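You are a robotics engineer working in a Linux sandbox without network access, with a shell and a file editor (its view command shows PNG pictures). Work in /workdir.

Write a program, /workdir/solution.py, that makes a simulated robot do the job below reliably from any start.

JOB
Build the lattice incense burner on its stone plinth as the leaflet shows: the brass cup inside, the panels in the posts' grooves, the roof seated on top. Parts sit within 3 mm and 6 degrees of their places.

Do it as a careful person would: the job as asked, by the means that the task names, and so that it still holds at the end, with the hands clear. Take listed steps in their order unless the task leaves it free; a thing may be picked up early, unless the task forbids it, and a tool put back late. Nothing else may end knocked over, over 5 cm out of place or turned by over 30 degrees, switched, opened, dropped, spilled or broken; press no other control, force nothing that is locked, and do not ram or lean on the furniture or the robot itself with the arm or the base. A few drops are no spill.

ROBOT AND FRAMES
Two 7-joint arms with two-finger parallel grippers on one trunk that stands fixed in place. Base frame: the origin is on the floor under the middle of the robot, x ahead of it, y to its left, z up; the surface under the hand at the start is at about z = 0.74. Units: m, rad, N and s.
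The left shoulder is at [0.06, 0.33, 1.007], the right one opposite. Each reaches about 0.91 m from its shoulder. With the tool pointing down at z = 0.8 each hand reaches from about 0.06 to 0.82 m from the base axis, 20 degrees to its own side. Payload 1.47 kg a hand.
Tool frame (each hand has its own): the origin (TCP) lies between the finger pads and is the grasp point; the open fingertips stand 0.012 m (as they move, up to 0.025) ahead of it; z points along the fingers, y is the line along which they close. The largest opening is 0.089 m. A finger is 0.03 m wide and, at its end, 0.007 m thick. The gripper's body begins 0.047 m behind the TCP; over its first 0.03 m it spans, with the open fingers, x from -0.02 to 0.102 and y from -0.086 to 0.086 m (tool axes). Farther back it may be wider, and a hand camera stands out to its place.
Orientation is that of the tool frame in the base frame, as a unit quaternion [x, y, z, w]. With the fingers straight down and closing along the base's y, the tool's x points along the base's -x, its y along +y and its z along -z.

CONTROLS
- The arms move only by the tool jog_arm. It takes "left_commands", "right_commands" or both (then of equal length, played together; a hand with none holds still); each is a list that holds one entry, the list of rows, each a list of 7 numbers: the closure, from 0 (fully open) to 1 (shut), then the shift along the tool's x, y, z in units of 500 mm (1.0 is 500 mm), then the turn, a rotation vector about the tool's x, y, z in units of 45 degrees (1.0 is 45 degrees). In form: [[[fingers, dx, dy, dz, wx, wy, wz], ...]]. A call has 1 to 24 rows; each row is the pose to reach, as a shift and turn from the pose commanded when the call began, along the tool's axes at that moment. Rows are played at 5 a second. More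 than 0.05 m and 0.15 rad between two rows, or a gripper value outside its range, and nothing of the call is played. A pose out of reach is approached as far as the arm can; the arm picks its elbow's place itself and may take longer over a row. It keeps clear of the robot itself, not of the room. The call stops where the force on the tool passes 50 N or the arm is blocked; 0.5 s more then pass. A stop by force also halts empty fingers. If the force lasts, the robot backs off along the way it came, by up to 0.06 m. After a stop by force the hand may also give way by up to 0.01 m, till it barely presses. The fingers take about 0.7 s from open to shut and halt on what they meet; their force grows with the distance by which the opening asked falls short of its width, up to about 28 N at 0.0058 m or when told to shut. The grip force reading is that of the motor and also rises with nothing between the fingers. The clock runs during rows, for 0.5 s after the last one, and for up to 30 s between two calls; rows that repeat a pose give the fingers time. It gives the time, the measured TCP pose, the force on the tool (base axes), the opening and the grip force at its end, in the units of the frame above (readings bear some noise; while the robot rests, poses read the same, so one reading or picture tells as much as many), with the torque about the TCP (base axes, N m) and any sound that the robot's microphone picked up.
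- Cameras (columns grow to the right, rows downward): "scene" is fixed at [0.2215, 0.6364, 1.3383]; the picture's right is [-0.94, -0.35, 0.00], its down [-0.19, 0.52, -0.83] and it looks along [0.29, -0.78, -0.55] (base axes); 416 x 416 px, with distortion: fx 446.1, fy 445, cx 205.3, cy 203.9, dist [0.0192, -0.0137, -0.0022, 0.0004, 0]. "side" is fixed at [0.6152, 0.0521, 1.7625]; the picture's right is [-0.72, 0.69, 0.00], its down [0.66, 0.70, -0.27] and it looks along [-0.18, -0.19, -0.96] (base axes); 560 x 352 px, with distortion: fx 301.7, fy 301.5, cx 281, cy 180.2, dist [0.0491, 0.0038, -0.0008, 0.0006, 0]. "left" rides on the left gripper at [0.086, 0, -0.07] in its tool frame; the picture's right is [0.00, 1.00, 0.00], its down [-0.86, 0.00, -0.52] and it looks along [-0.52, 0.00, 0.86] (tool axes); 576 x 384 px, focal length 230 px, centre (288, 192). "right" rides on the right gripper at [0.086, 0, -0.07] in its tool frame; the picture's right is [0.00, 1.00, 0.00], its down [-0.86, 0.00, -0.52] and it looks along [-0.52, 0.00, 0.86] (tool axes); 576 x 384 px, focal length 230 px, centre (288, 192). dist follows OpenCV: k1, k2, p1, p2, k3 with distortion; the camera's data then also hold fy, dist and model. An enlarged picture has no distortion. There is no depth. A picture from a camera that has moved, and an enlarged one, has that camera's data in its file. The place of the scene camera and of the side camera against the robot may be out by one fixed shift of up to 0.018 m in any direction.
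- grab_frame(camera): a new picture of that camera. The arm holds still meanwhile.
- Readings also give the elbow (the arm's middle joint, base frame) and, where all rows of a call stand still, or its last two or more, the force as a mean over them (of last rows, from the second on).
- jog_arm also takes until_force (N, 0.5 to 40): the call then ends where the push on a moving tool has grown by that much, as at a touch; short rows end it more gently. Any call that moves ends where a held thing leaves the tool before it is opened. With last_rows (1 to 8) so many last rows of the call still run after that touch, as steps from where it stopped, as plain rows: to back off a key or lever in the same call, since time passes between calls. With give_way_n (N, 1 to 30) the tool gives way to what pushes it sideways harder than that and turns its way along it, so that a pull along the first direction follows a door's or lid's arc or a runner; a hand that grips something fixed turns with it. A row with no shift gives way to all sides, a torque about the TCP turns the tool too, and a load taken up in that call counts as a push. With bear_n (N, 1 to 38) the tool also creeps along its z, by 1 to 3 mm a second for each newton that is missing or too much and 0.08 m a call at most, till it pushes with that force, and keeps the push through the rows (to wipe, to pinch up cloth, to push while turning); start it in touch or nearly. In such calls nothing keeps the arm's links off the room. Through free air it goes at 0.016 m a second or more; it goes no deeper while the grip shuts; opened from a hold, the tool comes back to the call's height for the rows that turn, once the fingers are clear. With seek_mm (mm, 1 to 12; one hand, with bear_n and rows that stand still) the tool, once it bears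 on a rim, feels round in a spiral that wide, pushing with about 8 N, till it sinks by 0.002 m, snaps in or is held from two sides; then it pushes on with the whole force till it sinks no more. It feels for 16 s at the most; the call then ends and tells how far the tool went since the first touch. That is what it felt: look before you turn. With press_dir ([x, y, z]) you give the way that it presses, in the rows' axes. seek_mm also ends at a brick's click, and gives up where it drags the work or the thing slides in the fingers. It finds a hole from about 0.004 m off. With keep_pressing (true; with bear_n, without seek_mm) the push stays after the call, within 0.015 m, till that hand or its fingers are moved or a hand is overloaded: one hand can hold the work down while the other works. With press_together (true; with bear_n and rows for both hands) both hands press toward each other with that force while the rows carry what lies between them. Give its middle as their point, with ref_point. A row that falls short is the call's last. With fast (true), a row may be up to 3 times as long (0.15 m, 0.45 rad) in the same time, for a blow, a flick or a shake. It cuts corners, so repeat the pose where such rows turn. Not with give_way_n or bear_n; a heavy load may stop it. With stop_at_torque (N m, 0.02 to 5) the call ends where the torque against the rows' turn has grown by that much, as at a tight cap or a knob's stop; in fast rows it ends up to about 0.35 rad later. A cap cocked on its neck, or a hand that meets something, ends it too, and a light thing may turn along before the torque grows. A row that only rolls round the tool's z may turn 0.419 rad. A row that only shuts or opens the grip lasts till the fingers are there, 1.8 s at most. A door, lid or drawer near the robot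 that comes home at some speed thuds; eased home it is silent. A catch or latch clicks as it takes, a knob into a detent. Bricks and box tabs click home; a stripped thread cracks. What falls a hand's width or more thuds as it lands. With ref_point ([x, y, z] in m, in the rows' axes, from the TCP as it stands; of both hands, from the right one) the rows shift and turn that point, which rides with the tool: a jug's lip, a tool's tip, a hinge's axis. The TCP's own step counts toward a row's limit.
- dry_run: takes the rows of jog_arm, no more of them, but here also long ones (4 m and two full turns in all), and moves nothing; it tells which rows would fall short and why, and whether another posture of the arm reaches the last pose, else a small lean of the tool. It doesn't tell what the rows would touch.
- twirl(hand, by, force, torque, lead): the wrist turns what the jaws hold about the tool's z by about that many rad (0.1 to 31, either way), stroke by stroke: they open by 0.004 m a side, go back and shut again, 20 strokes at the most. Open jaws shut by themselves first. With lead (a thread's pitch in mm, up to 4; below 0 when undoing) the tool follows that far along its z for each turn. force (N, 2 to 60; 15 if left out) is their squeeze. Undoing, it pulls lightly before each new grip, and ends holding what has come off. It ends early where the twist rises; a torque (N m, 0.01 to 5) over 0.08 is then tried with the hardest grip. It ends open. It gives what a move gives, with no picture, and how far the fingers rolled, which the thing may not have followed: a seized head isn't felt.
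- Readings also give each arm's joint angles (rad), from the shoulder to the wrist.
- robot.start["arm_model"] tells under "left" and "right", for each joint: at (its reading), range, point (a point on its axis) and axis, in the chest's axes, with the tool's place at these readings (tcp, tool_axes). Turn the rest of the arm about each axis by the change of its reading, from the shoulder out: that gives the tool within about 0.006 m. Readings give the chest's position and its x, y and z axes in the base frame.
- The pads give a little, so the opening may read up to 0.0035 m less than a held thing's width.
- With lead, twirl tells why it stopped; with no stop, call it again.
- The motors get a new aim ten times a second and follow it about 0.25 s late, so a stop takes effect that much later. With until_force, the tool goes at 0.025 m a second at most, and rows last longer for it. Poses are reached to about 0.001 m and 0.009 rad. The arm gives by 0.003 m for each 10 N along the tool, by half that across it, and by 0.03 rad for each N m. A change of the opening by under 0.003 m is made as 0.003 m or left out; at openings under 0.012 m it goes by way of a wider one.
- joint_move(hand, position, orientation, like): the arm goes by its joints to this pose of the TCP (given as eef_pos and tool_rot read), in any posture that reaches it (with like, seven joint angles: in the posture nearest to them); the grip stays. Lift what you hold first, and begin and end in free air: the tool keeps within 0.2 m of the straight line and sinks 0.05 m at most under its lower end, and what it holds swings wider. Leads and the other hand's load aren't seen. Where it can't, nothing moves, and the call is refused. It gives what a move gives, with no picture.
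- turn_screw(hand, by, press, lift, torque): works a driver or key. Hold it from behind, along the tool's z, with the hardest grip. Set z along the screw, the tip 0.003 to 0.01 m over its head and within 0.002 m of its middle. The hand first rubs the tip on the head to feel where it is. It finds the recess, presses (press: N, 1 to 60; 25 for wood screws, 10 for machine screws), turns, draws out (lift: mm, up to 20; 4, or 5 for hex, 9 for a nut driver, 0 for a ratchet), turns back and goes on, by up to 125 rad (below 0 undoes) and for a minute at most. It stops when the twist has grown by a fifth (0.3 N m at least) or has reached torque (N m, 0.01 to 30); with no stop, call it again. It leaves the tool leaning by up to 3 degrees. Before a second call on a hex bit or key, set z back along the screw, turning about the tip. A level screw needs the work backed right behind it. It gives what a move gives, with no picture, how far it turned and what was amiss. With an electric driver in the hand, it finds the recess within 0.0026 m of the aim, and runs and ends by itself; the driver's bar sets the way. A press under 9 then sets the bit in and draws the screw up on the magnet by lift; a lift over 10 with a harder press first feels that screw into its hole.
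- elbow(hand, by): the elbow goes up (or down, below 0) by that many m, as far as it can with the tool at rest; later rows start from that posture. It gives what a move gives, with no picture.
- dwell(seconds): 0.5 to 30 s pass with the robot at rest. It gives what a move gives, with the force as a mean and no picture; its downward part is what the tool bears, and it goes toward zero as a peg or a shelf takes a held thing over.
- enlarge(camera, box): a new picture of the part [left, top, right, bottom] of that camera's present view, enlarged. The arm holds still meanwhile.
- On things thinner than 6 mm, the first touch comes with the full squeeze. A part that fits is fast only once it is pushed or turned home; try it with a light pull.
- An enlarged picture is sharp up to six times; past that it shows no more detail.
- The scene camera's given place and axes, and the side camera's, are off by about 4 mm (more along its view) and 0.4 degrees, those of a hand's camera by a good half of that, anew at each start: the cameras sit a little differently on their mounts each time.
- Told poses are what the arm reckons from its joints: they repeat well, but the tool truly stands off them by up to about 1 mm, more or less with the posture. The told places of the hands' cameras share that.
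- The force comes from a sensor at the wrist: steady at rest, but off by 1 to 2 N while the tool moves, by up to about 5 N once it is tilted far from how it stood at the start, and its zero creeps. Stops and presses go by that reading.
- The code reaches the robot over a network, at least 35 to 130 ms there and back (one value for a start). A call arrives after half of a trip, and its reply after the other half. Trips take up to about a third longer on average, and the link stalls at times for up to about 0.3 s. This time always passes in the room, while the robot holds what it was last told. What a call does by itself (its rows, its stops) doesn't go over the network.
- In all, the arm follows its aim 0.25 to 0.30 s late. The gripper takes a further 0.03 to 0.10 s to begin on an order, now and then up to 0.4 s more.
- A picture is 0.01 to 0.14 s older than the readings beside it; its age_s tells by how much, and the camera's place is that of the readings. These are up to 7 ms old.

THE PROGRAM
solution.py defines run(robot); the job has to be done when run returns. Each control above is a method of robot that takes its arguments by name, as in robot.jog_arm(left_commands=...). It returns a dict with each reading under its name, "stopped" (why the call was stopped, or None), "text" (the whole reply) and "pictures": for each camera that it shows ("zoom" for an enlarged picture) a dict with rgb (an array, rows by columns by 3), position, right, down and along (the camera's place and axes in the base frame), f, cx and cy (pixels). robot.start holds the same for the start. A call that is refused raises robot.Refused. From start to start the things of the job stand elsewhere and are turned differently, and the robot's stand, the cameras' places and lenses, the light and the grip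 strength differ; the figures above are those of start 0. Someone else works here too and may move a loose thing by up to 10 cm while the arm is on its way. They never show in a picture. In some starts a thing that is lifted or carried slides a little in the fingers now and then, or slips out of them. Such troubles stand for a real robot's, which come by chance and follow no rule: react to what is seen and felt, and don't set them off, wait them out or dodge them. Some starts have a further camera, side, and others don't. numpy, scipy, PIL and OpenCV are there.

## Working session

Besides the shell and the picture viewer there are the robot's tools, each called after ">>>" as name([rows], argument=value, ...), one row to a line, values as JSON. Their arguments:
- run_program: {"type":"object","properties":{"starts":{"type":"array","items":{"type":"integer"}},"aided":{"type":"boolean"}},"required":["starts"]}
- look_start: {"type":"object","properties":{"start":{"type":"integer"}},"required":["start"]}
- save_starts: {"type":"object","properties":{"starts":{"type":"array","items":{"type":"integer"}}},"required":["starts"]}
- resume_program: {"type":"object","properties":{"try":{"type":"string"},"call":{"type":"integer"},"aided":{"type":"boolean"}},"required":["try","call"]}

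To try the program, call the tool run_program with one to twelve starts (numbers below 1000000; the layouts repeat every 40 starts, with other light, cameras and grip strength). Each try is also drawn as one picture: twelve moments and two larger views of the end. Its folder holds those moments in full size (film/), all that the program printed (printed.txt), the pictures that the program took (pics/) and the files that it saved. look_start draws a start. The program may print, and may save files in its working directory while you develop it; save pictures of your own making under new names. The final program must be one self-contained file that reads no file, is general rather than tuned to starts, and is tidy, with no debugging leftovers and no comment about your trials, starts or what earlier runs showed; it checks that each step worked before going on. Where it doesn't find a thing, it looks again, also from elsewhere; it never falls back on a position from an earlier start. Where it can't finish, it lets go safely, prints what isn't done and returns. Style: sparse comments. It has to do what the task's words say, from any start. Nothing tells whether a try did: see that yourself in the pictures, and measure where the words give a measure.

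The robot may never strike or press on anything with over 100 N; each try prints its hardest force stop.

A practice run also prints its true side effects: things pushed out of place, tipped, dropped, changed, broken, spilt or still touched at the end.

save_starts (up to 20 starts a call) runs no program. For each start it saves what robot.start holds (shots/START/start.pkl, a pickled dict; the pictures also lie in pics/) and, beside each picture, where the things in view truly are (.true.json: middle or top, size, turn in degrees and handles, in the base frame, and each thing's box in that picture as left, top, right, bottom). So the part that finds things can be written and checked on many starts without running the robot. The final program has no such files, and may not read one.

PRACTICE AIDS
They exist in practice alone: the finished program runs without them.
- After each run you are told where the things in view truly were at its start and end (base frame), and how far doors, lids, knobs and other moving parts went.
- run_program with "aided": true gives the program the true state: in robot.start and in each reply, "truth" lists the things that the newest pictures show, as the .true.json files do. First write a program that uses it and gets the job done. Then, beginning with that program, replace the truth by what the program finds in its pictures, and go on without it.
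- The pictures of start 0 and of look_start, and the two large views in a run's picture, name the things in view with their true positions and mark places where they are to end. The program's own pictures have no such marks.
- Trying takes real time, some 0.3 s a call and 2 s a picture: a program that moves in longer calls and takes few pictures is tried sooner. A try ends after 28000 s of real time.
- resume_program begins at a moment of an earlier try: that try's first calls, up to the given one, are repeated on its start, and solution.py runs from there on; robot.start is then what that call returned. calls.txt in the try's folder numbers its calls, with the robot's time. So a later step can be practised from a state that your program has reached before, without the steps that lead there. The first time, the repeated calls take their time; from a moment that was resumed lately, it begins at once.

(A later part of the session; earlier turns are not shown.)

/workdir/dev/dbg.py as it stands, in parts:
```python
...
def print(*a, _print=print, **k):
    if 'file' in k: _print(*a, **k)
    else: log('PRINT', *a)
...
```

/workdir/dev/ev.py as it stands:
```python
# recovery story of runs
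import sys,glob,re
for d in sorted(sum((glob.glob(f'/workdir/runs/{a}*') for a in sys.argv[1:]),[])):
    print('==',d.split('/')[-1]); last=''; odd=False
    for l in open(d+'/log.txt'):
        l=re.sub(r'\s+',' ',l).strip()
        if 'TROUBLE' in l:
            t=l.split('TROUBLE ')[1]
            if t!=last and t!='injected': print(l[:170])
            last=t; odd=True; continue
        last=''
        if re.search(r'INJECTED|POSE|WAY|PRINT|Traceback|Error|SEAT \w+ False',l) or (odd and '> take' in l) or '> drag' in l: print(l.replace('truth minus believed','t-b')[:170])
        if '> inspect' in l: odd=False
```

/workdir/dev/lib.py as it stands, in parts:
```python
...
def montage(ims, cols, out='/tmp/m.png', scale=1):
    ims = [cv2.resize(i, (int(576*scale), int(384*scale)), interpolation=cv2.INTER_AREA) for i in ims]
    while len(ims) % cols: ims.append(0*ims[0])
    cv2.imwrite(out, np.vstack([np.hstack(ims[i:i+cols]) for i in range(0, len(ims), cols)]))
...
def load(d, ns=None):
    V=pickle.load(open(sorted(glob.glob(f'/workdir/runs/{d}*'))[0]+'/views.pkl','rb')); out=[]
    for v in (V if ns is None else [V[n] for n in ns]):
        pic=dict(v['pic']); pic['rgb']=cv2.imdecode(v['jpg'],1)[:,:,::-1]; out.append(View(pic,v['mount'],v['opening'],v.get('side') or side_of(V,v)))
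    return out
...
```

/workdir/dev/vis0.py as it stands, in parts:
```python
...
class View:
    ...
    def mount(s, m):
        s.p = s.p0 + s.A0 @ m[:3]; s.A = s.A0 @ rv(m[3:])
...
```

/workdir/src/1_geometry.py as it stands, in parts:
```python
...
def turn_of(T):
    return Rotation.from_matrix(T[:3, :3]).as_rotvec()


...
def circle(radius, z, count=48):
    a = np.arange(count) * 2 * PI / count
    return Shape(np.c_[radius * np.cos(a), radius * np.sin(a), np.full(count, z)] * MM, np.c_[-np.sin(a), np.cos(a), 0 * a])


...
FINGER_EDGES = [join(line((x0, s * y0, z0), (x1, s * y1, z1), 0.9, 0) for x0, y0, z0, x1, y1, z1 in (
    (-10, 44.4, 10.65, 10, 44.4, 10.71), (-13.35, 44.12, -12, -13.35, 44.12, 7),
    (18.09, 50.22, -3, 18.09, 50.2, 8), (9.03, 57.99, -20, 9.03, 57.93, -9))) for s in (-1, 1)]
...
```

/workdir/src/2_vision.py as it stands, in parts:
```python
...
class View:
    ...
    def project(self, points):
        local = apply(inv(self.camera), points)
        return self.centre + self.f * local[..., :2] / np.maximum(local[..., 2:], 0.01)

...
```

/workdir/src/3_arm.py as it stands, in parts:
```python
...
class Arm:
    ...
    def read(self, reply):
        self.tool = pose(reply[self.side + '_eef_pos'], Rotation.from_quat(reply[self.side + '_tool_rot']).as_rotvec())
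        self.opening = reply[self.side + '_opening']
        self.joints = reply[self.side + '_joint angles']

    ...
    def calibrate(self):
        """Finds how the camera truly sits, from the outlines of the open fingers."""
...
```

```bash
cd /workdir; python dev/ev.py 027_start50 | grep -vE "POSE" | sed 's/t-b \[.*\] //; s/ slope.*cost/ cost/' | cut -c1-150 | head -70
```

```text
== 027_start50
120 INJECTED DROP post 0.79 (584.9 1.4 876.6|179.0 0.2)
160 WAY post [0.84 0.32] (586.4 61.9 738.9|-163.7 0.1) yaw -164 tilt 0
164 > take right post (586.3 61.8 740.0|-163.7 0.0) tilt 0.10 cost 0.0 -> (584.2 -80.2 752.5|89.0 0.0) tilt 0.10
214 INJECTED DROP post 0.23 (590.3 29.6 797.5|-180.0 0.1)
254 WAY post [0.08 0.01] (600.8 165.6 748.7|-87.4 21.0) yaw -88 tilt 21
259 > take left post (600.8 165.6 748.7|-87.4 21.0) tilt -0.13 cost 0.0 -> (586.5 5.1 751.9|179.0 0.0) tilt 0.24
277 ! TROUBLE the plinth is not where it was
323 WAY post [-0.03 0.07] (390.5 -16.5 739.2|148.5 0.9) yaw 150 tilt 0
327 > take left post (390.3 -17.3 740.0|148.5 0.0) tilt 0.10 cost 0.0 -> (586.5 4.8 752.0|179.0 0.0) tilt 0.10
345 ! TROUBLE the plinth is not where it was
391 WAY post [-0. 0.07] (392.2 -16.9 738.7|119.1 1.3) yaw 120 tilt 0
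395 > take left post (391.8 -18.0 740.0|119.0 0.0) tilt 0.10 cost 0.0 -> (586.4 5.1 752.1|179.0 0.0) tilt 0.10
413 ! TROUBLE the plinth is not where it was
459 WAY post [-0.01 0.1 ] (387.8 -21.1 734.0|123.3 0.7) yaw 120 tilt 0
463 > take left post (388.5 -21.0 740.0|123.3 0.0) tilt 0.10 cost 0.0 -> (586.3 4.8 752.1|179.0 0.0) tilt 0.10
481 ! TROUBLE the plinth is not where it was
527 WAY post [0.04 0.11] (390.9 -16.7 737.9|118.7 1.4) yaw 120 tilt 0
530 > take right post (390.3 -17.8 740.0|118.7 0.0) tilt 0.10 cost 0.0 -> (586.5 4.9 752.0|179.0 0.0) tilt 0.10
622 ! TROUBLE the post is not where it was
661 WAY post [0.03 0. ] (598.9 195.0 768.7|-177.9 90.0) yaw -178 tilt 90
666 > take left post (598.9 195.0 768.7|-177.9 90.0) tilt -0.00 cost 1.2 -> (344.5 83.9 750.0|105.0 90.0) tilt 0.00
677 ! TROUBLE the left arm stopped in row 7 (left hand): the held thing left the tool; the commanded pose is now the measured one
717 WAY post [0.02 0.01] (444.8 117.3 749.0|82.8 89.8) yaw -135 tilt 90
722 > take left post (444.8 117.3 750.0|82.8 90.0) tilt 0.00 cost 0.5 -> (344.5 53.9 750.0|105.0 90.0) tilt 0.00
755 WAY post [0.03 0.03] (344.3 54.1 749.0|72.5 89.8) yaw -120 tilt 90
756 > take left post (344.3 54.1 750.0|72.5 90.0) tilt -0.47 cost 0.5 -> (388.7 -201.6 740.0|120.0 0.0) tilt 1.10
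790 WAY post [ 0. -0.09] (388.0 -201.5 735.4|118.3 0.3) yaw -150 tilt 180
792 > take left post (388.1 -201.8 740.0|118.3 0.0) tilt 0.10 cost 0.0 -> (501.5 5.1 751.4|-91.1 0.0) tilt 0.10
937 ! TROUBLE the panel did not go in
984 WAY panel [-0.06 -0.21 -0.28 -0.29] (388.4 62.1 739.3|60.2 0.1) yaw 60 tilt 0
988 > take right panel (388.4 62.0 740.0|60.2 0.0) tilt 0.10 cost 0.0 -> (584.9 -38.6 769.6|89.0 0.0) tilt 0.10
1073 INJECTED DROP panel 0.92 (501.8 -37.8 884.0|-90.7 0.3)
1112 WAY panel [0.18 0.13 0.08 0.12] (513.4 -34.6 756.6|86.3 2.9) yaw -113 tilt 90
1115 > take right panel (513.4 -34.6 756.6|86.3 2.9) tilt 0.13 cost 0.0 -> (501.7 -37.3 770.1|88.9 0.0) tilt 0.10
1239 ! TROUBLE the panel did not go in
1286 WAY panel [ 0.35 0.08 -0.13 0.05] (404.8 92.7 775.5|157.7 90.0) yaw 151 tilt 90
1291 > take left panel (404.8 92.7 776.5|157.7 90.0) tilt 1.02 cost 1.0 -> (501.9 -37.1 769.8|-91.2 0.0) tilt -0.55
1310 ! TROUBLE the plinth is not where it was
1355 WAY panel [ 0.51 -0.17 0.08 -0.19] (394.1 61.0 742.0|119.9 89.9) yaw 120 tilt 90
1360 > take left panel (394.1 61.0 742.5|119.9 90.0) tilt -0.57 cost 2.3 -> (501.9 -37.2 770.0|88.8 0.0) tilt 1.00
1377 ! TROUBLE the plinth is not where it was
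1423 WAY panel [ 0.45 -0.2 0.01 -0.15] (410.9 97.4 741.4|-30.0 89.5) yaw -30 tilt 90
1428 > take left panel (410.9 97.4 742.5|-30.0 90.0) tilt -0.57 cost 2.3 -> (501.8 -36.8 770.0|88.8 0.0) tilt 1.00
1446 ! TROUBLE the plinth is not where it was
1492 WAY panel [ 0.45 -0.19 0.02 -0.16] (409.2 93.7 741.5|-29.9 89.7) yaw -30 tilt 90
1497 > take left panel (409.2 93.7 742.5|-29.9 90.0) tilt -0.47 cost 2.5 -> (544.5 4.2 769.7|-1.2 0.0) tilt 1.10
1514 ! TROUBLE the plinth is not where it was
1559 WAY panel [ 0.43 -0.18 -0.04 -0.14] (408.8 95.0 742.7|-29.8 90.2) yaw -30 tilt 90
1564 > take left panel (408.8 95.0 742.5|-29.8 90.0) tilt 0.87 cost 2.2 -> (544.6 4.2 769.8|-1.2 0.0) tilt -0.70
1581 ! TROUBLE the plinth is not where it was
1625 WAY panel [ 0.45 -0.18 -0.01 -0.14] (383.2 58.9 742.0|-90.4 90.1) yaw -90 tilt 90
1629 > take right panel (383.2 58.9 742.5|-90.4 90.0) tilt 1.07 cost 2.3 -> (501.8 -37.1 769.8|-91.2 0.0) tilt -0.50
1638 ! TROUBLE the right arm fell short
1680 WAY panel [ 0.61 -0.08 0.31 -0.54] (384.2 -360.5 740.5|-91.5 90.0) yaw -90 tilt 90
1717 > take right panel (384.2 -360.5 742.5|-91.5 90.0) tilt -0.00 cost 2.2 -> (409.4 14.3 742.5|-30.0 90.0) tilt -0.00
1748 WAY panel [ 0.24 -0.33 -0.05 -0.01] (368.0 -57.9 740.0|149.7 90.0) yaw -29 tilt 90
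1749 > take right panel (368.0 -57.9 742.5|149.7 90.0) tilt 0.00 cost 2.2 -> (472.7 87.6 742.5|120.0 90.0) tilt 0.00
1783 WAY panel [ 0.45 -0.18 -0.01 -0.15] (544.4 130.3 742.0|-59.8 90.0) yaw -60 tilt 90
1784 > take left panel (544.4 130.3 742.5|-59.8 90.0) tilt 0.00 cost 2.2 -> (409.4 2.4 742.5|-150.0 90.0) tilt -0.00
1815 WAY panel [ 0.46 -0.17 0.02 -0.13] (409.2 2.5 742.0|-150.1 89.6) yaw -150 tilt 90
1817 > take right panel (409.2 2.5 742.5|-150.1 90.0) tilt -0.57 cost 2.5 -> (544.6 4.2 770.1|178.9 0.0) tilt 1.00
1888 INJECTED DROP panel 0.74 (500.1 -37.4 883.9|-90.8 0.3)
1926 WAY panel [ 0.21 0.02 -0.15 -0.06] (393.4 -365.1 775.4|157.0 90.2) yaw 61 tilt 90
1929 > take right panel (393.4 -365.1 776.5|157.0 90.0) tilt -0.62 cost 2.2 -> (501.8 -35.6 770.0|88.8 0.0) tilt 0.95
1971 ! TROUBLE the roof is not where it was
2013 > take right roof (431.7 224.5 740.0|39.3 0.0) tilt 0.10 cost 0.0 -> (543.8 -36.5 849.6|-1.2 0.0) tilt 0.10
```

```bash
cd /workdir; grep -H CALIB runs/02[4567]*/log.txt | sed 's/runs.//; s/.log.txt//' | awk '{$2="";print}' | cut -c1-110 | grep -E "027|026"; grep -E "best_of|measure_plinth \?|LOCATE" runs/027_start50/log.txt | head -16 | cut -c1-150
```

```text
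026_start41:  CALIB left True [ 0.16 -1.1 -2.17 2.63 0.59 3.44]
026_start41:  CALIB right True [ 0.24 0.58 0.35 7.41 -5.95 2. ]
026_start42:  CALIB left True [-0.49 0.02 -0.98 0.51 0.59 3.29]
026_start42:  CALIB right True [-0.78 0.13 3.9 2.46 -1.23 -0.73]
026_start43:  CALIB left True [-0.73 0.42 2.4 -0.91 2.5 -2.7 ]
026_start43:  CALIB right True [-0.43 -0.2 4. 2.06 -4.58 1.83]
026_start44:  CALIB left True [ 0.28 -1.12 -2.32 -0.38 5.93 2.4 ]
026_start44:  CALIB right True [ 0.75 1.07 -1.19 -2.26 0.74 3.08]
026_start45:  CALIB left True [ 1.07 -0.5 4.3 -3.05 3.52 -0.17]
026_start45:  CALIB right True [-1.29 -0.05 -3.9 -0.84 -1.92 0.08]
026_start46:  CALIB left True [-1.47 -0.52 0.05 -0.52 2.51 0.25]
026_start46:  CALIB right True [-0.64 -0.59 -1. 2.81 -4.29 0.57]
027_start47:  CALIB left True [-1.5 0.05 1.17 1.86 3.9 1.58]
027_start47:  CALIB right True [-0.01 -0.43 -2.93 -3.28 -1.99 -7.03]
027_start48:  CALIB left True [-0.54 0.06 -3.02 0.03 3.27 1.15]
027_start48:  CALIB right True [-1.56 -2.31 1.41 -2.2 -4. 2. ]
027_start49:  CALIB left True [-2.15 1.27 -5.08 1.42 -1.96 -0.52]
027_start49:  CALIB right True [ 1.72 -2.52 2.57 -3.22 -1.74 0.13]
027_start50:  CALIB left True [-0.21 0.22 -3.55 -4.59 0.66 0.36]
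027_start50:  CALIB right False [0. 0. 0. 0. 0. 0.]
027_start50:  CALIB right True [ 1.4 -0.45 1.15 14.8 -8.79 19.65]
027_start51:  CALIB left True [ 0.46 0.19 -2.95 -0.46 2.3 0.65]
027_start51:  CALIB right True [ 1.15 -0.32 6.72 2.52 -0.71 -1.17]
027_start52:  CALIB left True [ 1.34 1.93 -3.6 -1.35 2.82 -0.3 ]
027_start52:  CALIB right True [ 1.72 0.42 -3.59 -2.6 -1.23 -2.57]
027_start53:  CALIB left True [ 1.18 2.21 0.8 -0.28 2.9 1.09]
027_start53:  CALIB right True [ 3.86 2.53 -1.32 -0.7 -1.74 -2.97]
027_start54:  CALIB left True [-0.07 0.78 -3.05 2.27 -0.48 2.89]
027_start54:  CALIB right True [-1.28 1.02 0.39 0.42 -4.89 -0.04]
  25  best_of PLINTH q 0.52 (539.8 -39.9 740.0|0.3 0.0) [2, 3, 4, 7, 10, 11]
  25  best_of CUP q 0.67 (433.6 -96.7 740.0|-0.0 0.0) [2, 3, 4, 7, 10, 11]
  25  best_of ROOF q 0.52 (445.9 233.4 740.0|39.2 0.0) [2, 3, 4, 7, 10, 11]
  25  best_of ? q 0.42 (599.5 201.2 740.0|92.1 0.0) [2, 3, 4, 7, 10, 11]
  25  best_of ? q 0.63 (600.6 -297.9 740.0|98.1 0.0) [2, 3, 4, 7, 10, 11]
  27  fit measure_plinth ? pic [12] q 0.95 (542.9 -38.2 742.2|-1.1 0.0) d [ 0.02  0.13  2.21  0.   -0.   -3.6 ]
  30  fit measure_plinth ? pic [13] q 0.95 (539.9 -39.4 740.0|0.1 0.0) d [ 0.07  0.26 -2.24  0.   -0.    0.4 ]
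  48  LOCATE post truth minus believed [-0.26  0.15  0.57] yaw -178 tilt 0 (602.1 103.9 745.4|-178.1 0.2)
  48  LOCATE post truth minus believed [-0.2   0.46  0.59] yaw -88 tilt 0 (600.2 168.4 745.4|-89.3 0.1)
  48  LOCATE post truth minus believed [0.22 0.4  0.55] yaw 2 tilt 0 (597.9 233.5 745.4|1.6 0.1)
  48  LOCATE post truth minus believed [-0.33  0.33  0.6 ] yaw -88 tilt 0 (595.3 298.6 745.4|-88.3 0.1)
  67  LOCATE panel truth minus believed [-2.88 -0.67 -0.24] yaw 8 tilt 0 (613.1 -363.2 745.7|-172.0 0.3)
  67  LOCATE panel truth minus believed [-3.16 -0.3  -0.87] yaw 8 tilt 0 (607.3 -319.4 746.4|-172.3 0.5)
  67  LOCATE panel truth minus believed [-4.33 -1.48 -0.46] yaw 8 tilt 0 (601.3 -275.2 746.0|-172.5 0.4)
  67  LOCATE panel truth minus believed [-4.8  -1.58  0.18] yaw 8 tilt 0 (595.8 -231.1 745.3|-172.6 0.4)
  71   LOCATE cup truth minus believed [-1.65  1.28  0.43] yaw 28 tilt 0 (432.6 -98.3 740.1|-0.0 0.1)
```

```bash
cd /workdir; sed -n '/^ 240  > take/,$p' runs/027_start48/log.txt | grep -vE "fit |end " | cut -c1-210 | head -36; echo; sed -n '/^ 80[0-9] *> take/,$p' runs/027_start53/log.txt | grep -vE "fit |end " | cut -c1-210 | head -40
```

```text
 240  > take left post (742.7 345.4 750.7|-101.0 89.9) tilt 0.00 slope -0.08 twist -0.18 stretch 0.627 cost 1.2 -> (463.4 225.5 750.0|105.0 90.0) tilt 0.00
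 244   LOCATE post truth minus believed [ 0.54  0.35 -0.79] yaw 80 tilt 90 (743.2 345.2 750.6|-102.1 89.8)
 246   move left {'until_force': 6} to (766.9 339.0 778.5|-9.6 175.6) err [0.02 0.33 0.12] 2 mrad open 26.5  
 247   LOCATE post truth minus believed [ 0.36  0.03 -0.72] yaw 80 tilt 90 (743.4 345.7 750.5|-103.2 89.7)
 253  > set_down [-0.3  0.2  0.6  2.3 -0.2  0.6 -0.1] [-0.7 -0.1  0.   1.9  0.2  1.1 -0.8]
 254   move left {'until_force': 4} to (484.6 213.3 772.5|-30.0 179.9) err [ 0.7  -0.15  8.56] 7 mrad open 20.0  stopped in row 14 (left hand): TOUCH
 254   > release [-0.3  0.3  0.6  2.4 -0.3  0.6 -0. ] [-0.7 -0.1  0.   1.9  0.2  1.1 -0.8]
 256  > examine [-0.4  0.1  0.6  2.3 -0.1  0.7 -0.2] [-0.7 -0.1  0.   1.9  0.2  1.1 -0.8]
 260   > park [ 3.   1.  -2.2  3.1  2.4  0.3 -1.7] [-0.7 -0.1  0.   1.9  0.2  1.1 -0.8]
 261    move left {} to (376.8 238.0 1000.0|-16.3 119.9) err [  0.28  -0.35 -74.9 ] 3 mrad open 88.7 [ 3.1  1.  -2.2  3.1  2.4  0.3 -1.7] 
 261    ! TROUBLE the left arm fell short
 261   ! TROUBLE the left arm fell short
 261  ! TROUBLE the left arm fell short
 261 > let_go [ 3.1  1.  -2.2  3.1  2.4  0.3 -1.7] [-0.7 -0.1  0.   1.9  0.2  1.1 -0.8]
 261 > seek [ 3.1  1.  -2.2  3.1  2.4  0.3 -1.7] [-0.7 -0.1  0.   1.9  0.2  1.1 -0.8]
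 261  > park [ 3.1  1.  -2.2  3.1  2.4  0.3 -1.7] [-0.7 -0.1  0.   1.9  0.2  1.1 -0.8]
 262   move left {} to (377.1 237.7 1000.0|-16.6 120.0) err [  0.    0.1 -74.9] 3 mrad open 88.7 [ 3.1  1.  -2.2  3.1  2.4  0.3 -1.7] 
 262   ! TROUBLE the left arm fell short
 262  ! TROUBLE the left arm fell short
 262 > let_go [ 3.1  1.  -2.2  3.1  2.4  0.3 -1.7] [-0.7 -0.1  0.   1.9  0.2  1.1 -0.8]
 262 > seek [ 3.1  1.  -2.2  3.1  2.4  0.3 -1.7] [-0.7 -0.1  0.   1.9  0.2  1.1 -0.8]
 262  > park [ 3.1  1.  -2.2  3.1  2.4  0.3 -1.7] [-0.7 -0.1  0.   1.9  0.2  1.1 -0.8]
 263   move left {} to (377.1 237.8 1000.0|-16.7 120.0) err [  0.    0.  -74.9] 0 mrad open 88.7 [ 3.1  1.  -2.2  3.1  2.4  0.3 -1.7] 
 263   ! TROUBLE the left arm fell short
 263  ! TROUBLE the left arm fell short
 263 > let_go [ 3.1  1.  -2.2  3.1  2.4  0.3 -1.7] [-0.7 -0.1  0.   1.9  0.2  1.1 -0.8]
 263 > seek [ 3.1  1.  -2.2  3.1  2.4  0.3 -1.7] [-0.7 -0.1  0.   1.9  0.2  1.1 -0.8]
 263  > park [ 3.1  1.  -2.2  3.1  2.4  0.3 -1.7] [-0.7 -0.1  0.   1.9  0.2  1.1 -0.8]
 264   move left {} to (377.1 237.8 1000.0|-16.7 120.0) err [  0.    0.  -74.9] 0 mrad open 88.7 [ 3.1  1.  -2.2  3.1  2.4  0.3 -1.7] 
 264   ! TROUBLE the left arm fell short
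 264  ! TROUBLE the left arm fell short
 264 PRINT Not finished: the left arm fell short. Not in place: roof, post, post, post, post, panel, panel, panel, panel.
 264 > park [ 3.1  1.  -2.2  3.1  2.4  0.3 -1.7] [-0.7 -0.1  0.   1.9  0.2  1.1 -0.8]
 265  move left {} to (377.1 237.8 1000.0|-16.7 120.0) err [  0.    0.  -74.9] 0 mrad open 88.7 [ 3.1  1.  -2.2  3.1  2.4  0.3 -1.7] 
 265  ! TROUBLE the left arm fell short
 265 PRINT The left hand could not be parked: the left arm fell short.

 803  > take left roof (600.9 409.3 740.0|23.0 0.0) tilt 0.10 slope 0.00 twist 0.26 stretch 0.448 cost 0.0 -> (690.6 160.6 846.1|-0.2 0.0) tilt 0.10
 806   LOCATE roof truth minus believed [-2.65 -0.53 -0.56] yaw -157 tilt 0 (601.5 410.5 740.1|23.1 0.2)
 808   move left {'until_force': 6} to (601.6 410.5 797.3|23.1 174.5) err [-0.3  -0.72 -0.51] 2 mrad open 52.5  
 809   LOCATE roof truth minus believed [-1.79 -0.31 -0.71] yaw -157 tilt 0 (600.7 410.3 740.2|23.2 0.1)
 812  > put (690.6 160.6 846.1|-0.2 0.0) twist 0.26 stretch 0.570
 813   move left {} to (600.9 410.0 942.5|23.1 174.4) err [ -0.21   0.23 -18.22] 3 mrad open 0.0 [-0.6  0.2  0.5  1.9 -0.2  0.9  0.4] stopped in row 5 (left hand): the held thing left the tool
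 813   ! TROUBLE the left arm stopped in row 5 (left hand): the held thing left the tool; the commanded pose is now the measured one
 813  ! TROUBLE the left arm stopped in row 5 (left hand): the held thing left the tool; the commanded pose is now the measured one
 813 > let_go [-0.6  0.2  0.5  1.9 -0.2  0.9  0.4] [-0.7 -0.1 -0.   1.9  0.2  1.1 -0.8]
 814 > seek [-0.6  0.2  0.5  1.9 -0.2  0.9  0.4] [-0.7 -0.1 -0.   1.9  0.2  1.1 -0.8]
 814  > park [-0.6  0.2  0.5  1.9 -0.2  0.9  0.4] [-0.7 -0.1 -0.   1.9  0.2  1.1 -0.8]
 818   JOINT_MOVE left [-0.82 -0.08  0.14  1.89  0.22  1.11 -0.76]
 818  > park [-0.8 -0.1  0.1  1.9  0.2  1.1 -0.8] [-0.7 -0.1 -0.   1.9  0.2  1.1 -0.8]
 821   JOINT_MOVE right [-0.85 -0.09  0.16  1.89  0.23  1.11 -0.77]
 834  best_of ? q 0.63 (691.5 159.0 740.0|44.7 0.0) [267, 268, 269, 270, 271, 272]
 834  best_of ? q 0.87 (746.3 403.6 740.0|45.1 0.0) [267, 268, 269, 270, 271, 272]
 834  best_of ? q 0.84 (623.3 -19.7 740.0|45.0 0.0) [267, 268, 269, 270, 271, 272]
 834  SPOT [561.6  421.45 743.  ] truth minus believed [ 40.4  -10.45  26.  ] yaw -157 tilt 0
 834  > examine [-0.6 -0.1 -0.1  1.9  0.2  1.1 -0.7] [-0.2  0.2  0.9  1.7 -0.5  1.   0.8]
 838   > park [ 1.2 -0.5 -1.2  3.2  0.4 -1.  -0.5] [-0.7 -0.1  0.   1.9  0.2  1.1 -0.8]
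 839    move left {} to (426.7 396.9 1000.0|10.3 119.8) err [ -0.29  -0.03 -80.8 ] 1 mrad open 88.9 [ 1.2 -0.5 -1.2  3.2  0.5 -1.  -0.6] 
 839    ! TROUBLE the left arm fell short
 839   ! TROUBLE the left arm fell short
 839  ! TROUBLE the left arm fell short
 839 > let_go [ 1.2 -0.5 -1.2  3.2  0.5 -1.  -0.6] [-0.7 -0.1  0.   1.9  0.2  1.1 -0.8]
 839 > seek [ 1.2 -0.5 -1.2  3.2  0.5 -1.  -0.6] [-0.7 -0.1  0.   1.9  0.2  1.1 -0.8]
 839  > park [ 1.2 -0.5 -1.2  3.2  0.5 -1.  -0.6] [-0.7 -0.1  0.   1.9  0.2  1.1 -0.8]
 840   move left {} to (426.4 396.9 1000.0|10.2 119.9) err [  0.2  -0.1 -80.7] 0 mrad open 88.9 [ 1.2 -0.5 -1.2  3.2  0.5 -1.  -0.6] 
 840   ! TROUBLE the left arm fell short
 840  ! TROUBLE the left arm fell short
 840 > let_go [ 1.2 -0.5 -1.2  3.2  0.5 -1.  -0.6] [-0.7 -0.1  0.   1.9  0.2  1.1 -0.8]
 840 > seek [ 1.2 -0.5 -1.2  3.2  0.5 -1.  -0.6] [-0.7 -0.1  0.   1.9  0.2  1.1 -0.8]
 840  > park [ 1.2 -0.5 -1.2  3.2  0.5 -1.  -0.6] [-0.7 -0.1  0.   1.9  0.2  1.1 -0.8]
 841   move left {} to (426.6 396.8 1000.0|10.2 119.9) err [ -0.1   0.  -80.7] 0 mrad open 88.9 [ 1.2 -0.5 -1.2  3.2  0.5 -1.  -0.6] 
 841   ! TROUBLE the left arm fell short
 841  ! TROUBLE the left arm fell short
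 841 PRINT Not finished: the left arm fell short. Not in place: roof.
 841 > park [ 1.2 -0.5 -1.2  3.2  0.5 -1.  -0.6] [-0.7 -0.1  0.   1.9  0.2  1.1 -0.8]
 842  move left {} to (426.5 396.8 1000.0|10.2 119.9) err [  0.    0.  -80.7] 0 mrad open 88.9 [ 1.2 -0.5 -1.2  3.2  0.5 -1.  -0.6] 
 842  ! TROUBLE the left arm fell short
```

```bash
cd /workdir; cat > dev/c10.py <<'E'
# re-run the calibration on stored pictures
exec(open('/workdir/dev/lib.py').read())
def calib(d,ns):
    V=load(d,ns); arm=Arm.__new__(Arm); it=iter(V); arm.look=lambda *a:next(it); arm.tool=V[0].tool; arm.mount=np.eye(4); arm.calibrated=False
    arm.calibrate(); return arm,V
if __name__=='__main__':
    ims=[]
    for ns in eval(sys.argv[2]):
        arm,V=calib(sys.argv[1],ns); print(arm.calibrated,np.r_[arm.mount[:3,3],turn_of(arm.mount)]*1e3)
        for v,e in zip(V,FINGER_EDGES):
            im=np.clip(255*(v.image/255)**.6,0,255).astype(np.uint8)[:,:,::-1].copy()
            for u in v.project(e.points): cv2.circle(im,tuple(np.round(u*16).astype(int)),16,(0,255,0),-1,cv2.LINE_AA,4)
            ims.append(im)
    montage(ims,2,scale=1.1)
E
python dev/c10.py 027_start50 "[(5,6),(8,9),(0,1)]"
```

```text
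False [0. 0. 0. 0. 0. 0.]
False [0. 0. 0. 0. 0. 0.]
True [-0.195  0.218 -3.548 -4.589  0.598  0.425]
```

View /tmp/m.png

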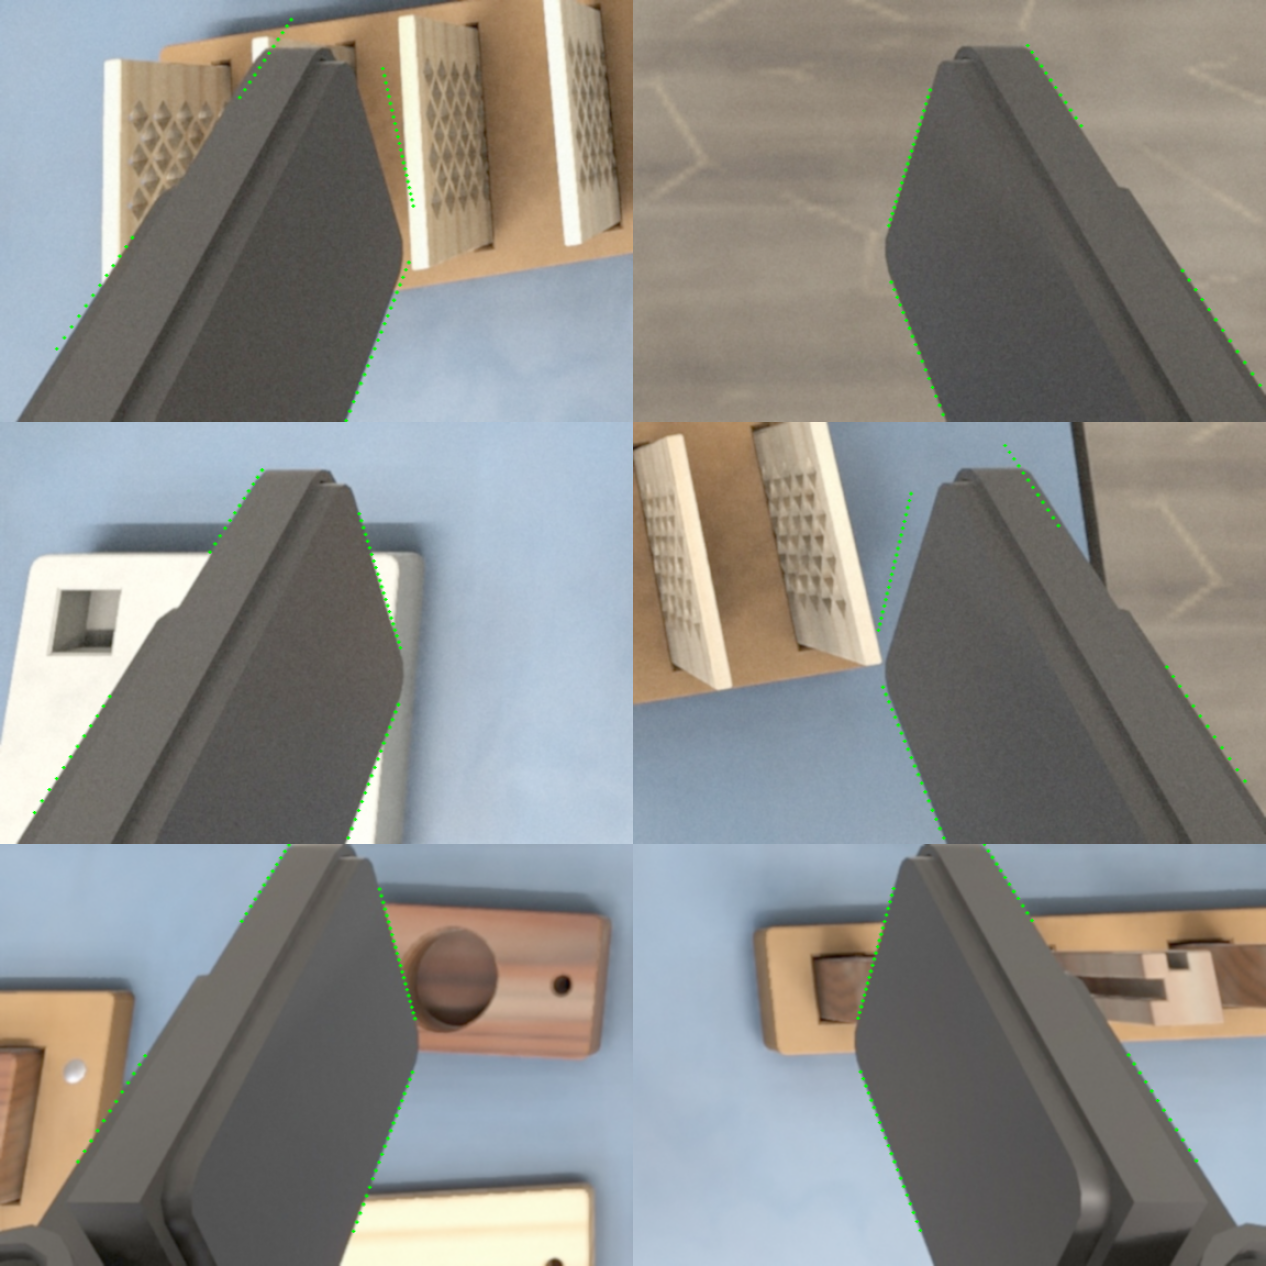

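```bash
cd /workdir; ls; wc -l src/*.py dev/dbg.py; cat src/1_geometry.py
```

```text
dev
pics
runs
shots
solution.py
src
src_v1
src_v2
start0
tools_list.py
  213 src/1_geometry.py
  314 src/2_vision.py
  186 src/3_arm.py
  758 src/4_task.py
  171 dev/dbg.py
 1642 total
"""Builds the lattice incense burner: cup, four posts, four panels, roof.

Parts are found by matching their edges in the hand cameras' pictures. A held part and the place
it goes to are measured in the same picture, and every part is lowered by touch and then checked.
"""
import heapq
import itertools
from collections import namedtuple
from contextlib import suppress
from functools import cached_property

import cv2
import numpy as np
from numpy.linalg import inv, norm
from scipy import fft, ndimage
from scipy.spatial.transform import Rotation

PI = np.pi
MM = 1e-3
UP = np.array([0.0, 0.0, 1.0])
TABLE = 0.74
CUBE = np.array([np.roll((s, a, b), k) for k in range(3) for a in (-1, 1) for b in (-1, 1) for s in np.linspace(-1, 1, 9)])


# ---------------------------------------------------------------- geometry

def pose(p=(0, 0, 0), turn=(0, 0, 0)):
    """4x4 pose(s) from a position and a rotation vector."""
    R = Rotation.from_rotvec(turn).as_matrix()
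    T = np.zeros(R.shape[:-2] + (4, 4))
    T[..., :3, :3], T[..., :3, 3], T[..., 3, 3] = R, p, 1
    return T


def upright(p, yaw=0.0):
    return pose(p, (0, 0, yaw))


def spins(T, count):
    """T turned about its own z in so many equal steps."""
    return [T @ pose(turn=(0, 0, 2 * PI * k / count)) for k in range(count)]


def apply(T, P):
    return np.asarray(P) @ np.swapaxes(T[..., :3, :3], -1, -2) + (T[:3, 3] if T.ndim == 2 else T[:, None, :3, 3])


def raised(T, dz):
    return pose(UP * dz) @ T


def turn_of(T):
    return Rotation.from_matrix(T[:3, :3]).as_rotvec()


def yaw_of(T):
    return np.arctan2(T[1, 0], T[0, 0])


def lean_of(T):
    return np.arccos(np.clip(T[2, 2], -1, 1))


def wrap(angle, period=2 * PI):
    return (angle + period / 2) % period - period / 2


class Shape:
    """Points along the edges of a rigid thing, their directions, and boxes that fill it."""

    def __init__(self, points=(), tangents=(), frames=(), halves=()):
        self.points = np.reshape(points, (-1, 3))
        self.tangents = np.reshape(tangents, (-1, 3))
        self.frames = np.reshape(frames, (-1, 4, 4))
        self.halves = np.reshape(halves, (-1, 3))

    def __add__(self, other):
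        return Shape(*(np.concatenate(pair) for pair in zip(vars(self).values(), vars(other).values())))

    def at(self, T):
        return Shape(apply(T, self.points), self.tangents @ T[:3, :3].T, T @ self.frames, self.halves)

    def solid(self):
        return Shape(frames=self.frames, halves=self.halves)

    def hull(self):
        """Points along the edges of the boxes."""
        return apply(self.frames, CUBE * self.halves[:, None]).reshape(-1, 3)

    def middle(self):
        hull = self.hull()
        return (hull.min(0) + hull.max(0)) / 2

    def entry(self, points, eye):
        """After what share of its length each ray from the eye to a point meets a box."""
        back = inv(self.frames)
        start = apply(back, [eye])
        ray = apply(back, points) - start
        ray[np.abs(ray) < 1e-9] = 1e-9
        half = self.halves[:, None] - 0.15 * MM
        a, b = (-half - start) / ray, (half - start) / ray
        enter, leave = np.minimum(a, b).max(2), np.maximum(a, b).min(2)
        return np.where((enter < leave) & (leave > 0), enter, np.inf).min(0, initial=np.inf)

    def distances(self, points):
        outside = np.abs(apply(inv(self.frames), points)) - self.halves[:, None]
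        return norm(np.maximum(outside, 0), axis=2).min(0, initial=1.0)

    def near(self, other, reach):
        close = other.distances(self.frames[:, :3, 3]) < norm(self.halves, axis=1) + reach
        return Shape(frames=self.frames[close], halves=self.halves[close])

    def gap(self, other, enough=0.035):
        """Distance to the other shape, if it is less than enough."""
        a = self.near(other, enough)
        b = other.near(a, enough)
        return min(a.distances(b.hull()).min(initial=enough), b.distances(a.hull()).min(initial=enough))


def join(shapes):
    return sum(shapes, Shape())


def line(a, b, gap=2.0, trim=1.0):
    a, b = np.array(a, float), np.array(b, float)
    length = norm(b - a)
    count = max(1, int(length / gap))
    along = trim + (np.arange(count) + 0.5) / count * (length - 2 * trim)
    return Shape((a + np.outer(along, (b - a) / length)) * MM, np.tile((b - a) / length, (count, 1)))


def outline(corners, z, gap=2.0):
    return join(line((*a, z), (*b, z), gap) for a, b in zip(corners, [*corners[1:], corners[0]]))


def rectangle(hx, hy, x=0, y=0):
    return [(x + hx, y + hy), (x - hx, y + hy), (x - hx, y - hy), (x + hx, y - hy)]


def circle(radius, z, count=48):
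    a = np.arange(count) * 2 * PI / count
    return Shape(np.c_[radius * np.cos(a), radius * np.sin(a), np.full(count, z)] * MM, np.c_[-np.sin(a), np.cos(a), 0 * a])


def box(xs, ys, zs):
    spans = np.array([xs, ys, zs]) * MM
    return Shape(frames=pose(spans.mean(1)), halves=np.ptp(spans, axis=1) / 2)


def block(hx, hy, z0, z1):
    return box((-hx, hx), (-hy, hy), (z0, z1))


def prism(corners, height, gap):
    uprights = join(line((*c, 0), (*c, height), 4) for c in corners if np.abs(c).max() == np.abs(corners).max())
    return outline(corners, height, gap) + outline(corners, 0, gap) + uprights


def strips(faces, y, xs, height):
    """Points up both margins of each face, by face and margin, across and along."""
    x, z = np.meshgrid(xs, np.arange(3, height - 2.9, 0.5), indexing='ij')
    return np.array([apply(T, np.dstack([s * x, 0 * x + y, z]) * MM) for T in spins(pose(), faces) for s in (-1, 1)])


# Sizes in mm; each origin is the middle of the underside. A post's grooves face its +x and +y.
POST = block(10, 10, 0, 102) + prism([(10, 10), (3, 10), (3, 5), (-3, 5), (-3, 10), (-10, 10), (-10, -10),
                                      (10, -10), (10, -3), (5, -3), (5, 3), (10, 3)], 102, 1.0)
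PANEL = (block(36.5, 2.5, 0, 83) + prism(rectangle(36.5, 2.5), 83, 2.5)
         + join(line((x, -2.5, z), (x, 2.5, z), 0.6) for x in (-36.5, 36.5) for z in (0, 83)))
CUP = (circle(20, 24) + circle(18.4, 24) + circle(20, 0, 24)
       + join(block(19, 5, 0, 23).at(upright((0, 0, 0), k * PI / 6)) for k in range(6)))
ROOF = (join(outline(rectangle(h, h), z, 4) + block(h, h, 0, z) for h, z in ((62, 13), (44, 20), (26, 27)))
        + outline(rectangle(62, 62), 0, 6) + block(12, 12, 27, 59))
CORNERS = [(1, 1), (1, -1), (-1, -1), (-1, 1)]
PLINTH = (block(64, 64, 0, 27) + outline(rectangle(64, 64), 27.5, 5) + circle(21.5, 27.5, 24)
          + join(outline(rectangle(10.5, 10.5, 42 * i, 42 * j), 27) for i, j in CORNERS))
POST_HOLDER = block(125, 22, 0, 20) + outline(rectangle(125, 22), 20, 5)
PANEL_HOLDER = block(88, 47, 0, 26) + outline(rectangle(88, 47), 26, 5)
LEAFLET = (box((0, 6), (-210, 210), (0, 328)) + line((0, -210, 0), (0, 210, 0), 8)
           + join(line((0, y, 0), (0, y, 200), 6) for y in (-210, 210))).at(pose(turn=(0, 0.63, 0)))
TABLETOP = block(2000, 2000, -50, 0)
POST_SLOTS = [upright((x * MM, 0, 6 * MM)) for x in (-97.5, -32.5, 32.5, 97.5)]
PANEL_SLOTS = [upright((x * MM, 0, 6 * MM), PI / 2) for x in (-66, -22, 22, 66)]

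# Where the parts belong, in the plinth's frame.
CUP_SEAT = upright((0, 0, 22 * MM))
POST_SEATS = [upright(np.array([42 * i, 42 * j, 10]) * MM, np.arctan2(-j, -i) - PI / 4) for i, j in CORNERS]
PANEL_SEATS = [upright((0, 0, 0), -k * PI / 2) @ upright((42 * MM, 0, 28 * MM), PI / 2) for k in range(4)]
ROOF_SEAT = upright((0, 0, 106 * MM))

# The hand, in its tool frame.
CAMERA = pose((0.0856, 0, -0.07), (0, -0.5438, 0)) @ upright((0, 0, 0), PI / 2)
OPEN = 0.0888
FINGER_EDGES = [join(line((x0, s * y0, z0), (x1, s * y1, z1), 0.9, 0) for x0, y0, z0, x1, y1, z1 in (
    (-10, 44.4, 10.65, 10, 44.4, 10.71), (-13.35, 44.12, -12, -13.35, 44.12, 7),
    (18.09, 50.22, -3, 18.09, 50.2, 8), (9.03, 57.99, -20, 9.03, 57.93, -9))) for s in (-1, 1)]


def fingertip(opening):
    """How far the fingertips stand ahead of the TCP."""
    return np.sqrt(0.057 ** 2 - (opening / 2 - 0.006) ** 2) - 0.031


def hand(opening):
    w, tip = opening / 2 / MM, fingertip(opening) / MM
    links = ((15.5, w, w + 6.5, tip - 41, tip), (9, w, w + 13, tip - 45, tip - 6), (15, min(w + 2, 14), w + 20, -50, tip - 36),
             (7, w + 13, w + 32, tip - 60, tip - 42), (7, w + 30, w + 50, tip - 90, tip - 55))
    return (join(box((-x, x), (s * y0, s * y1), zs) for x, y0, y1, *zs in links for s in (-1, 1))
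            + box((-24, 31), (-53, 53), (-100, -45)))


HOUSING = (box((-39, 39), (-55, 55), (-205, -85)) + box((-56, -30), (-17, 17), (-119, -80)) + box((28, 85), (-8, 8), (-128, -84))
           + box((68, 112), (-19, 19), (-104, -56)) + block(120, 120, -300, -205))
```

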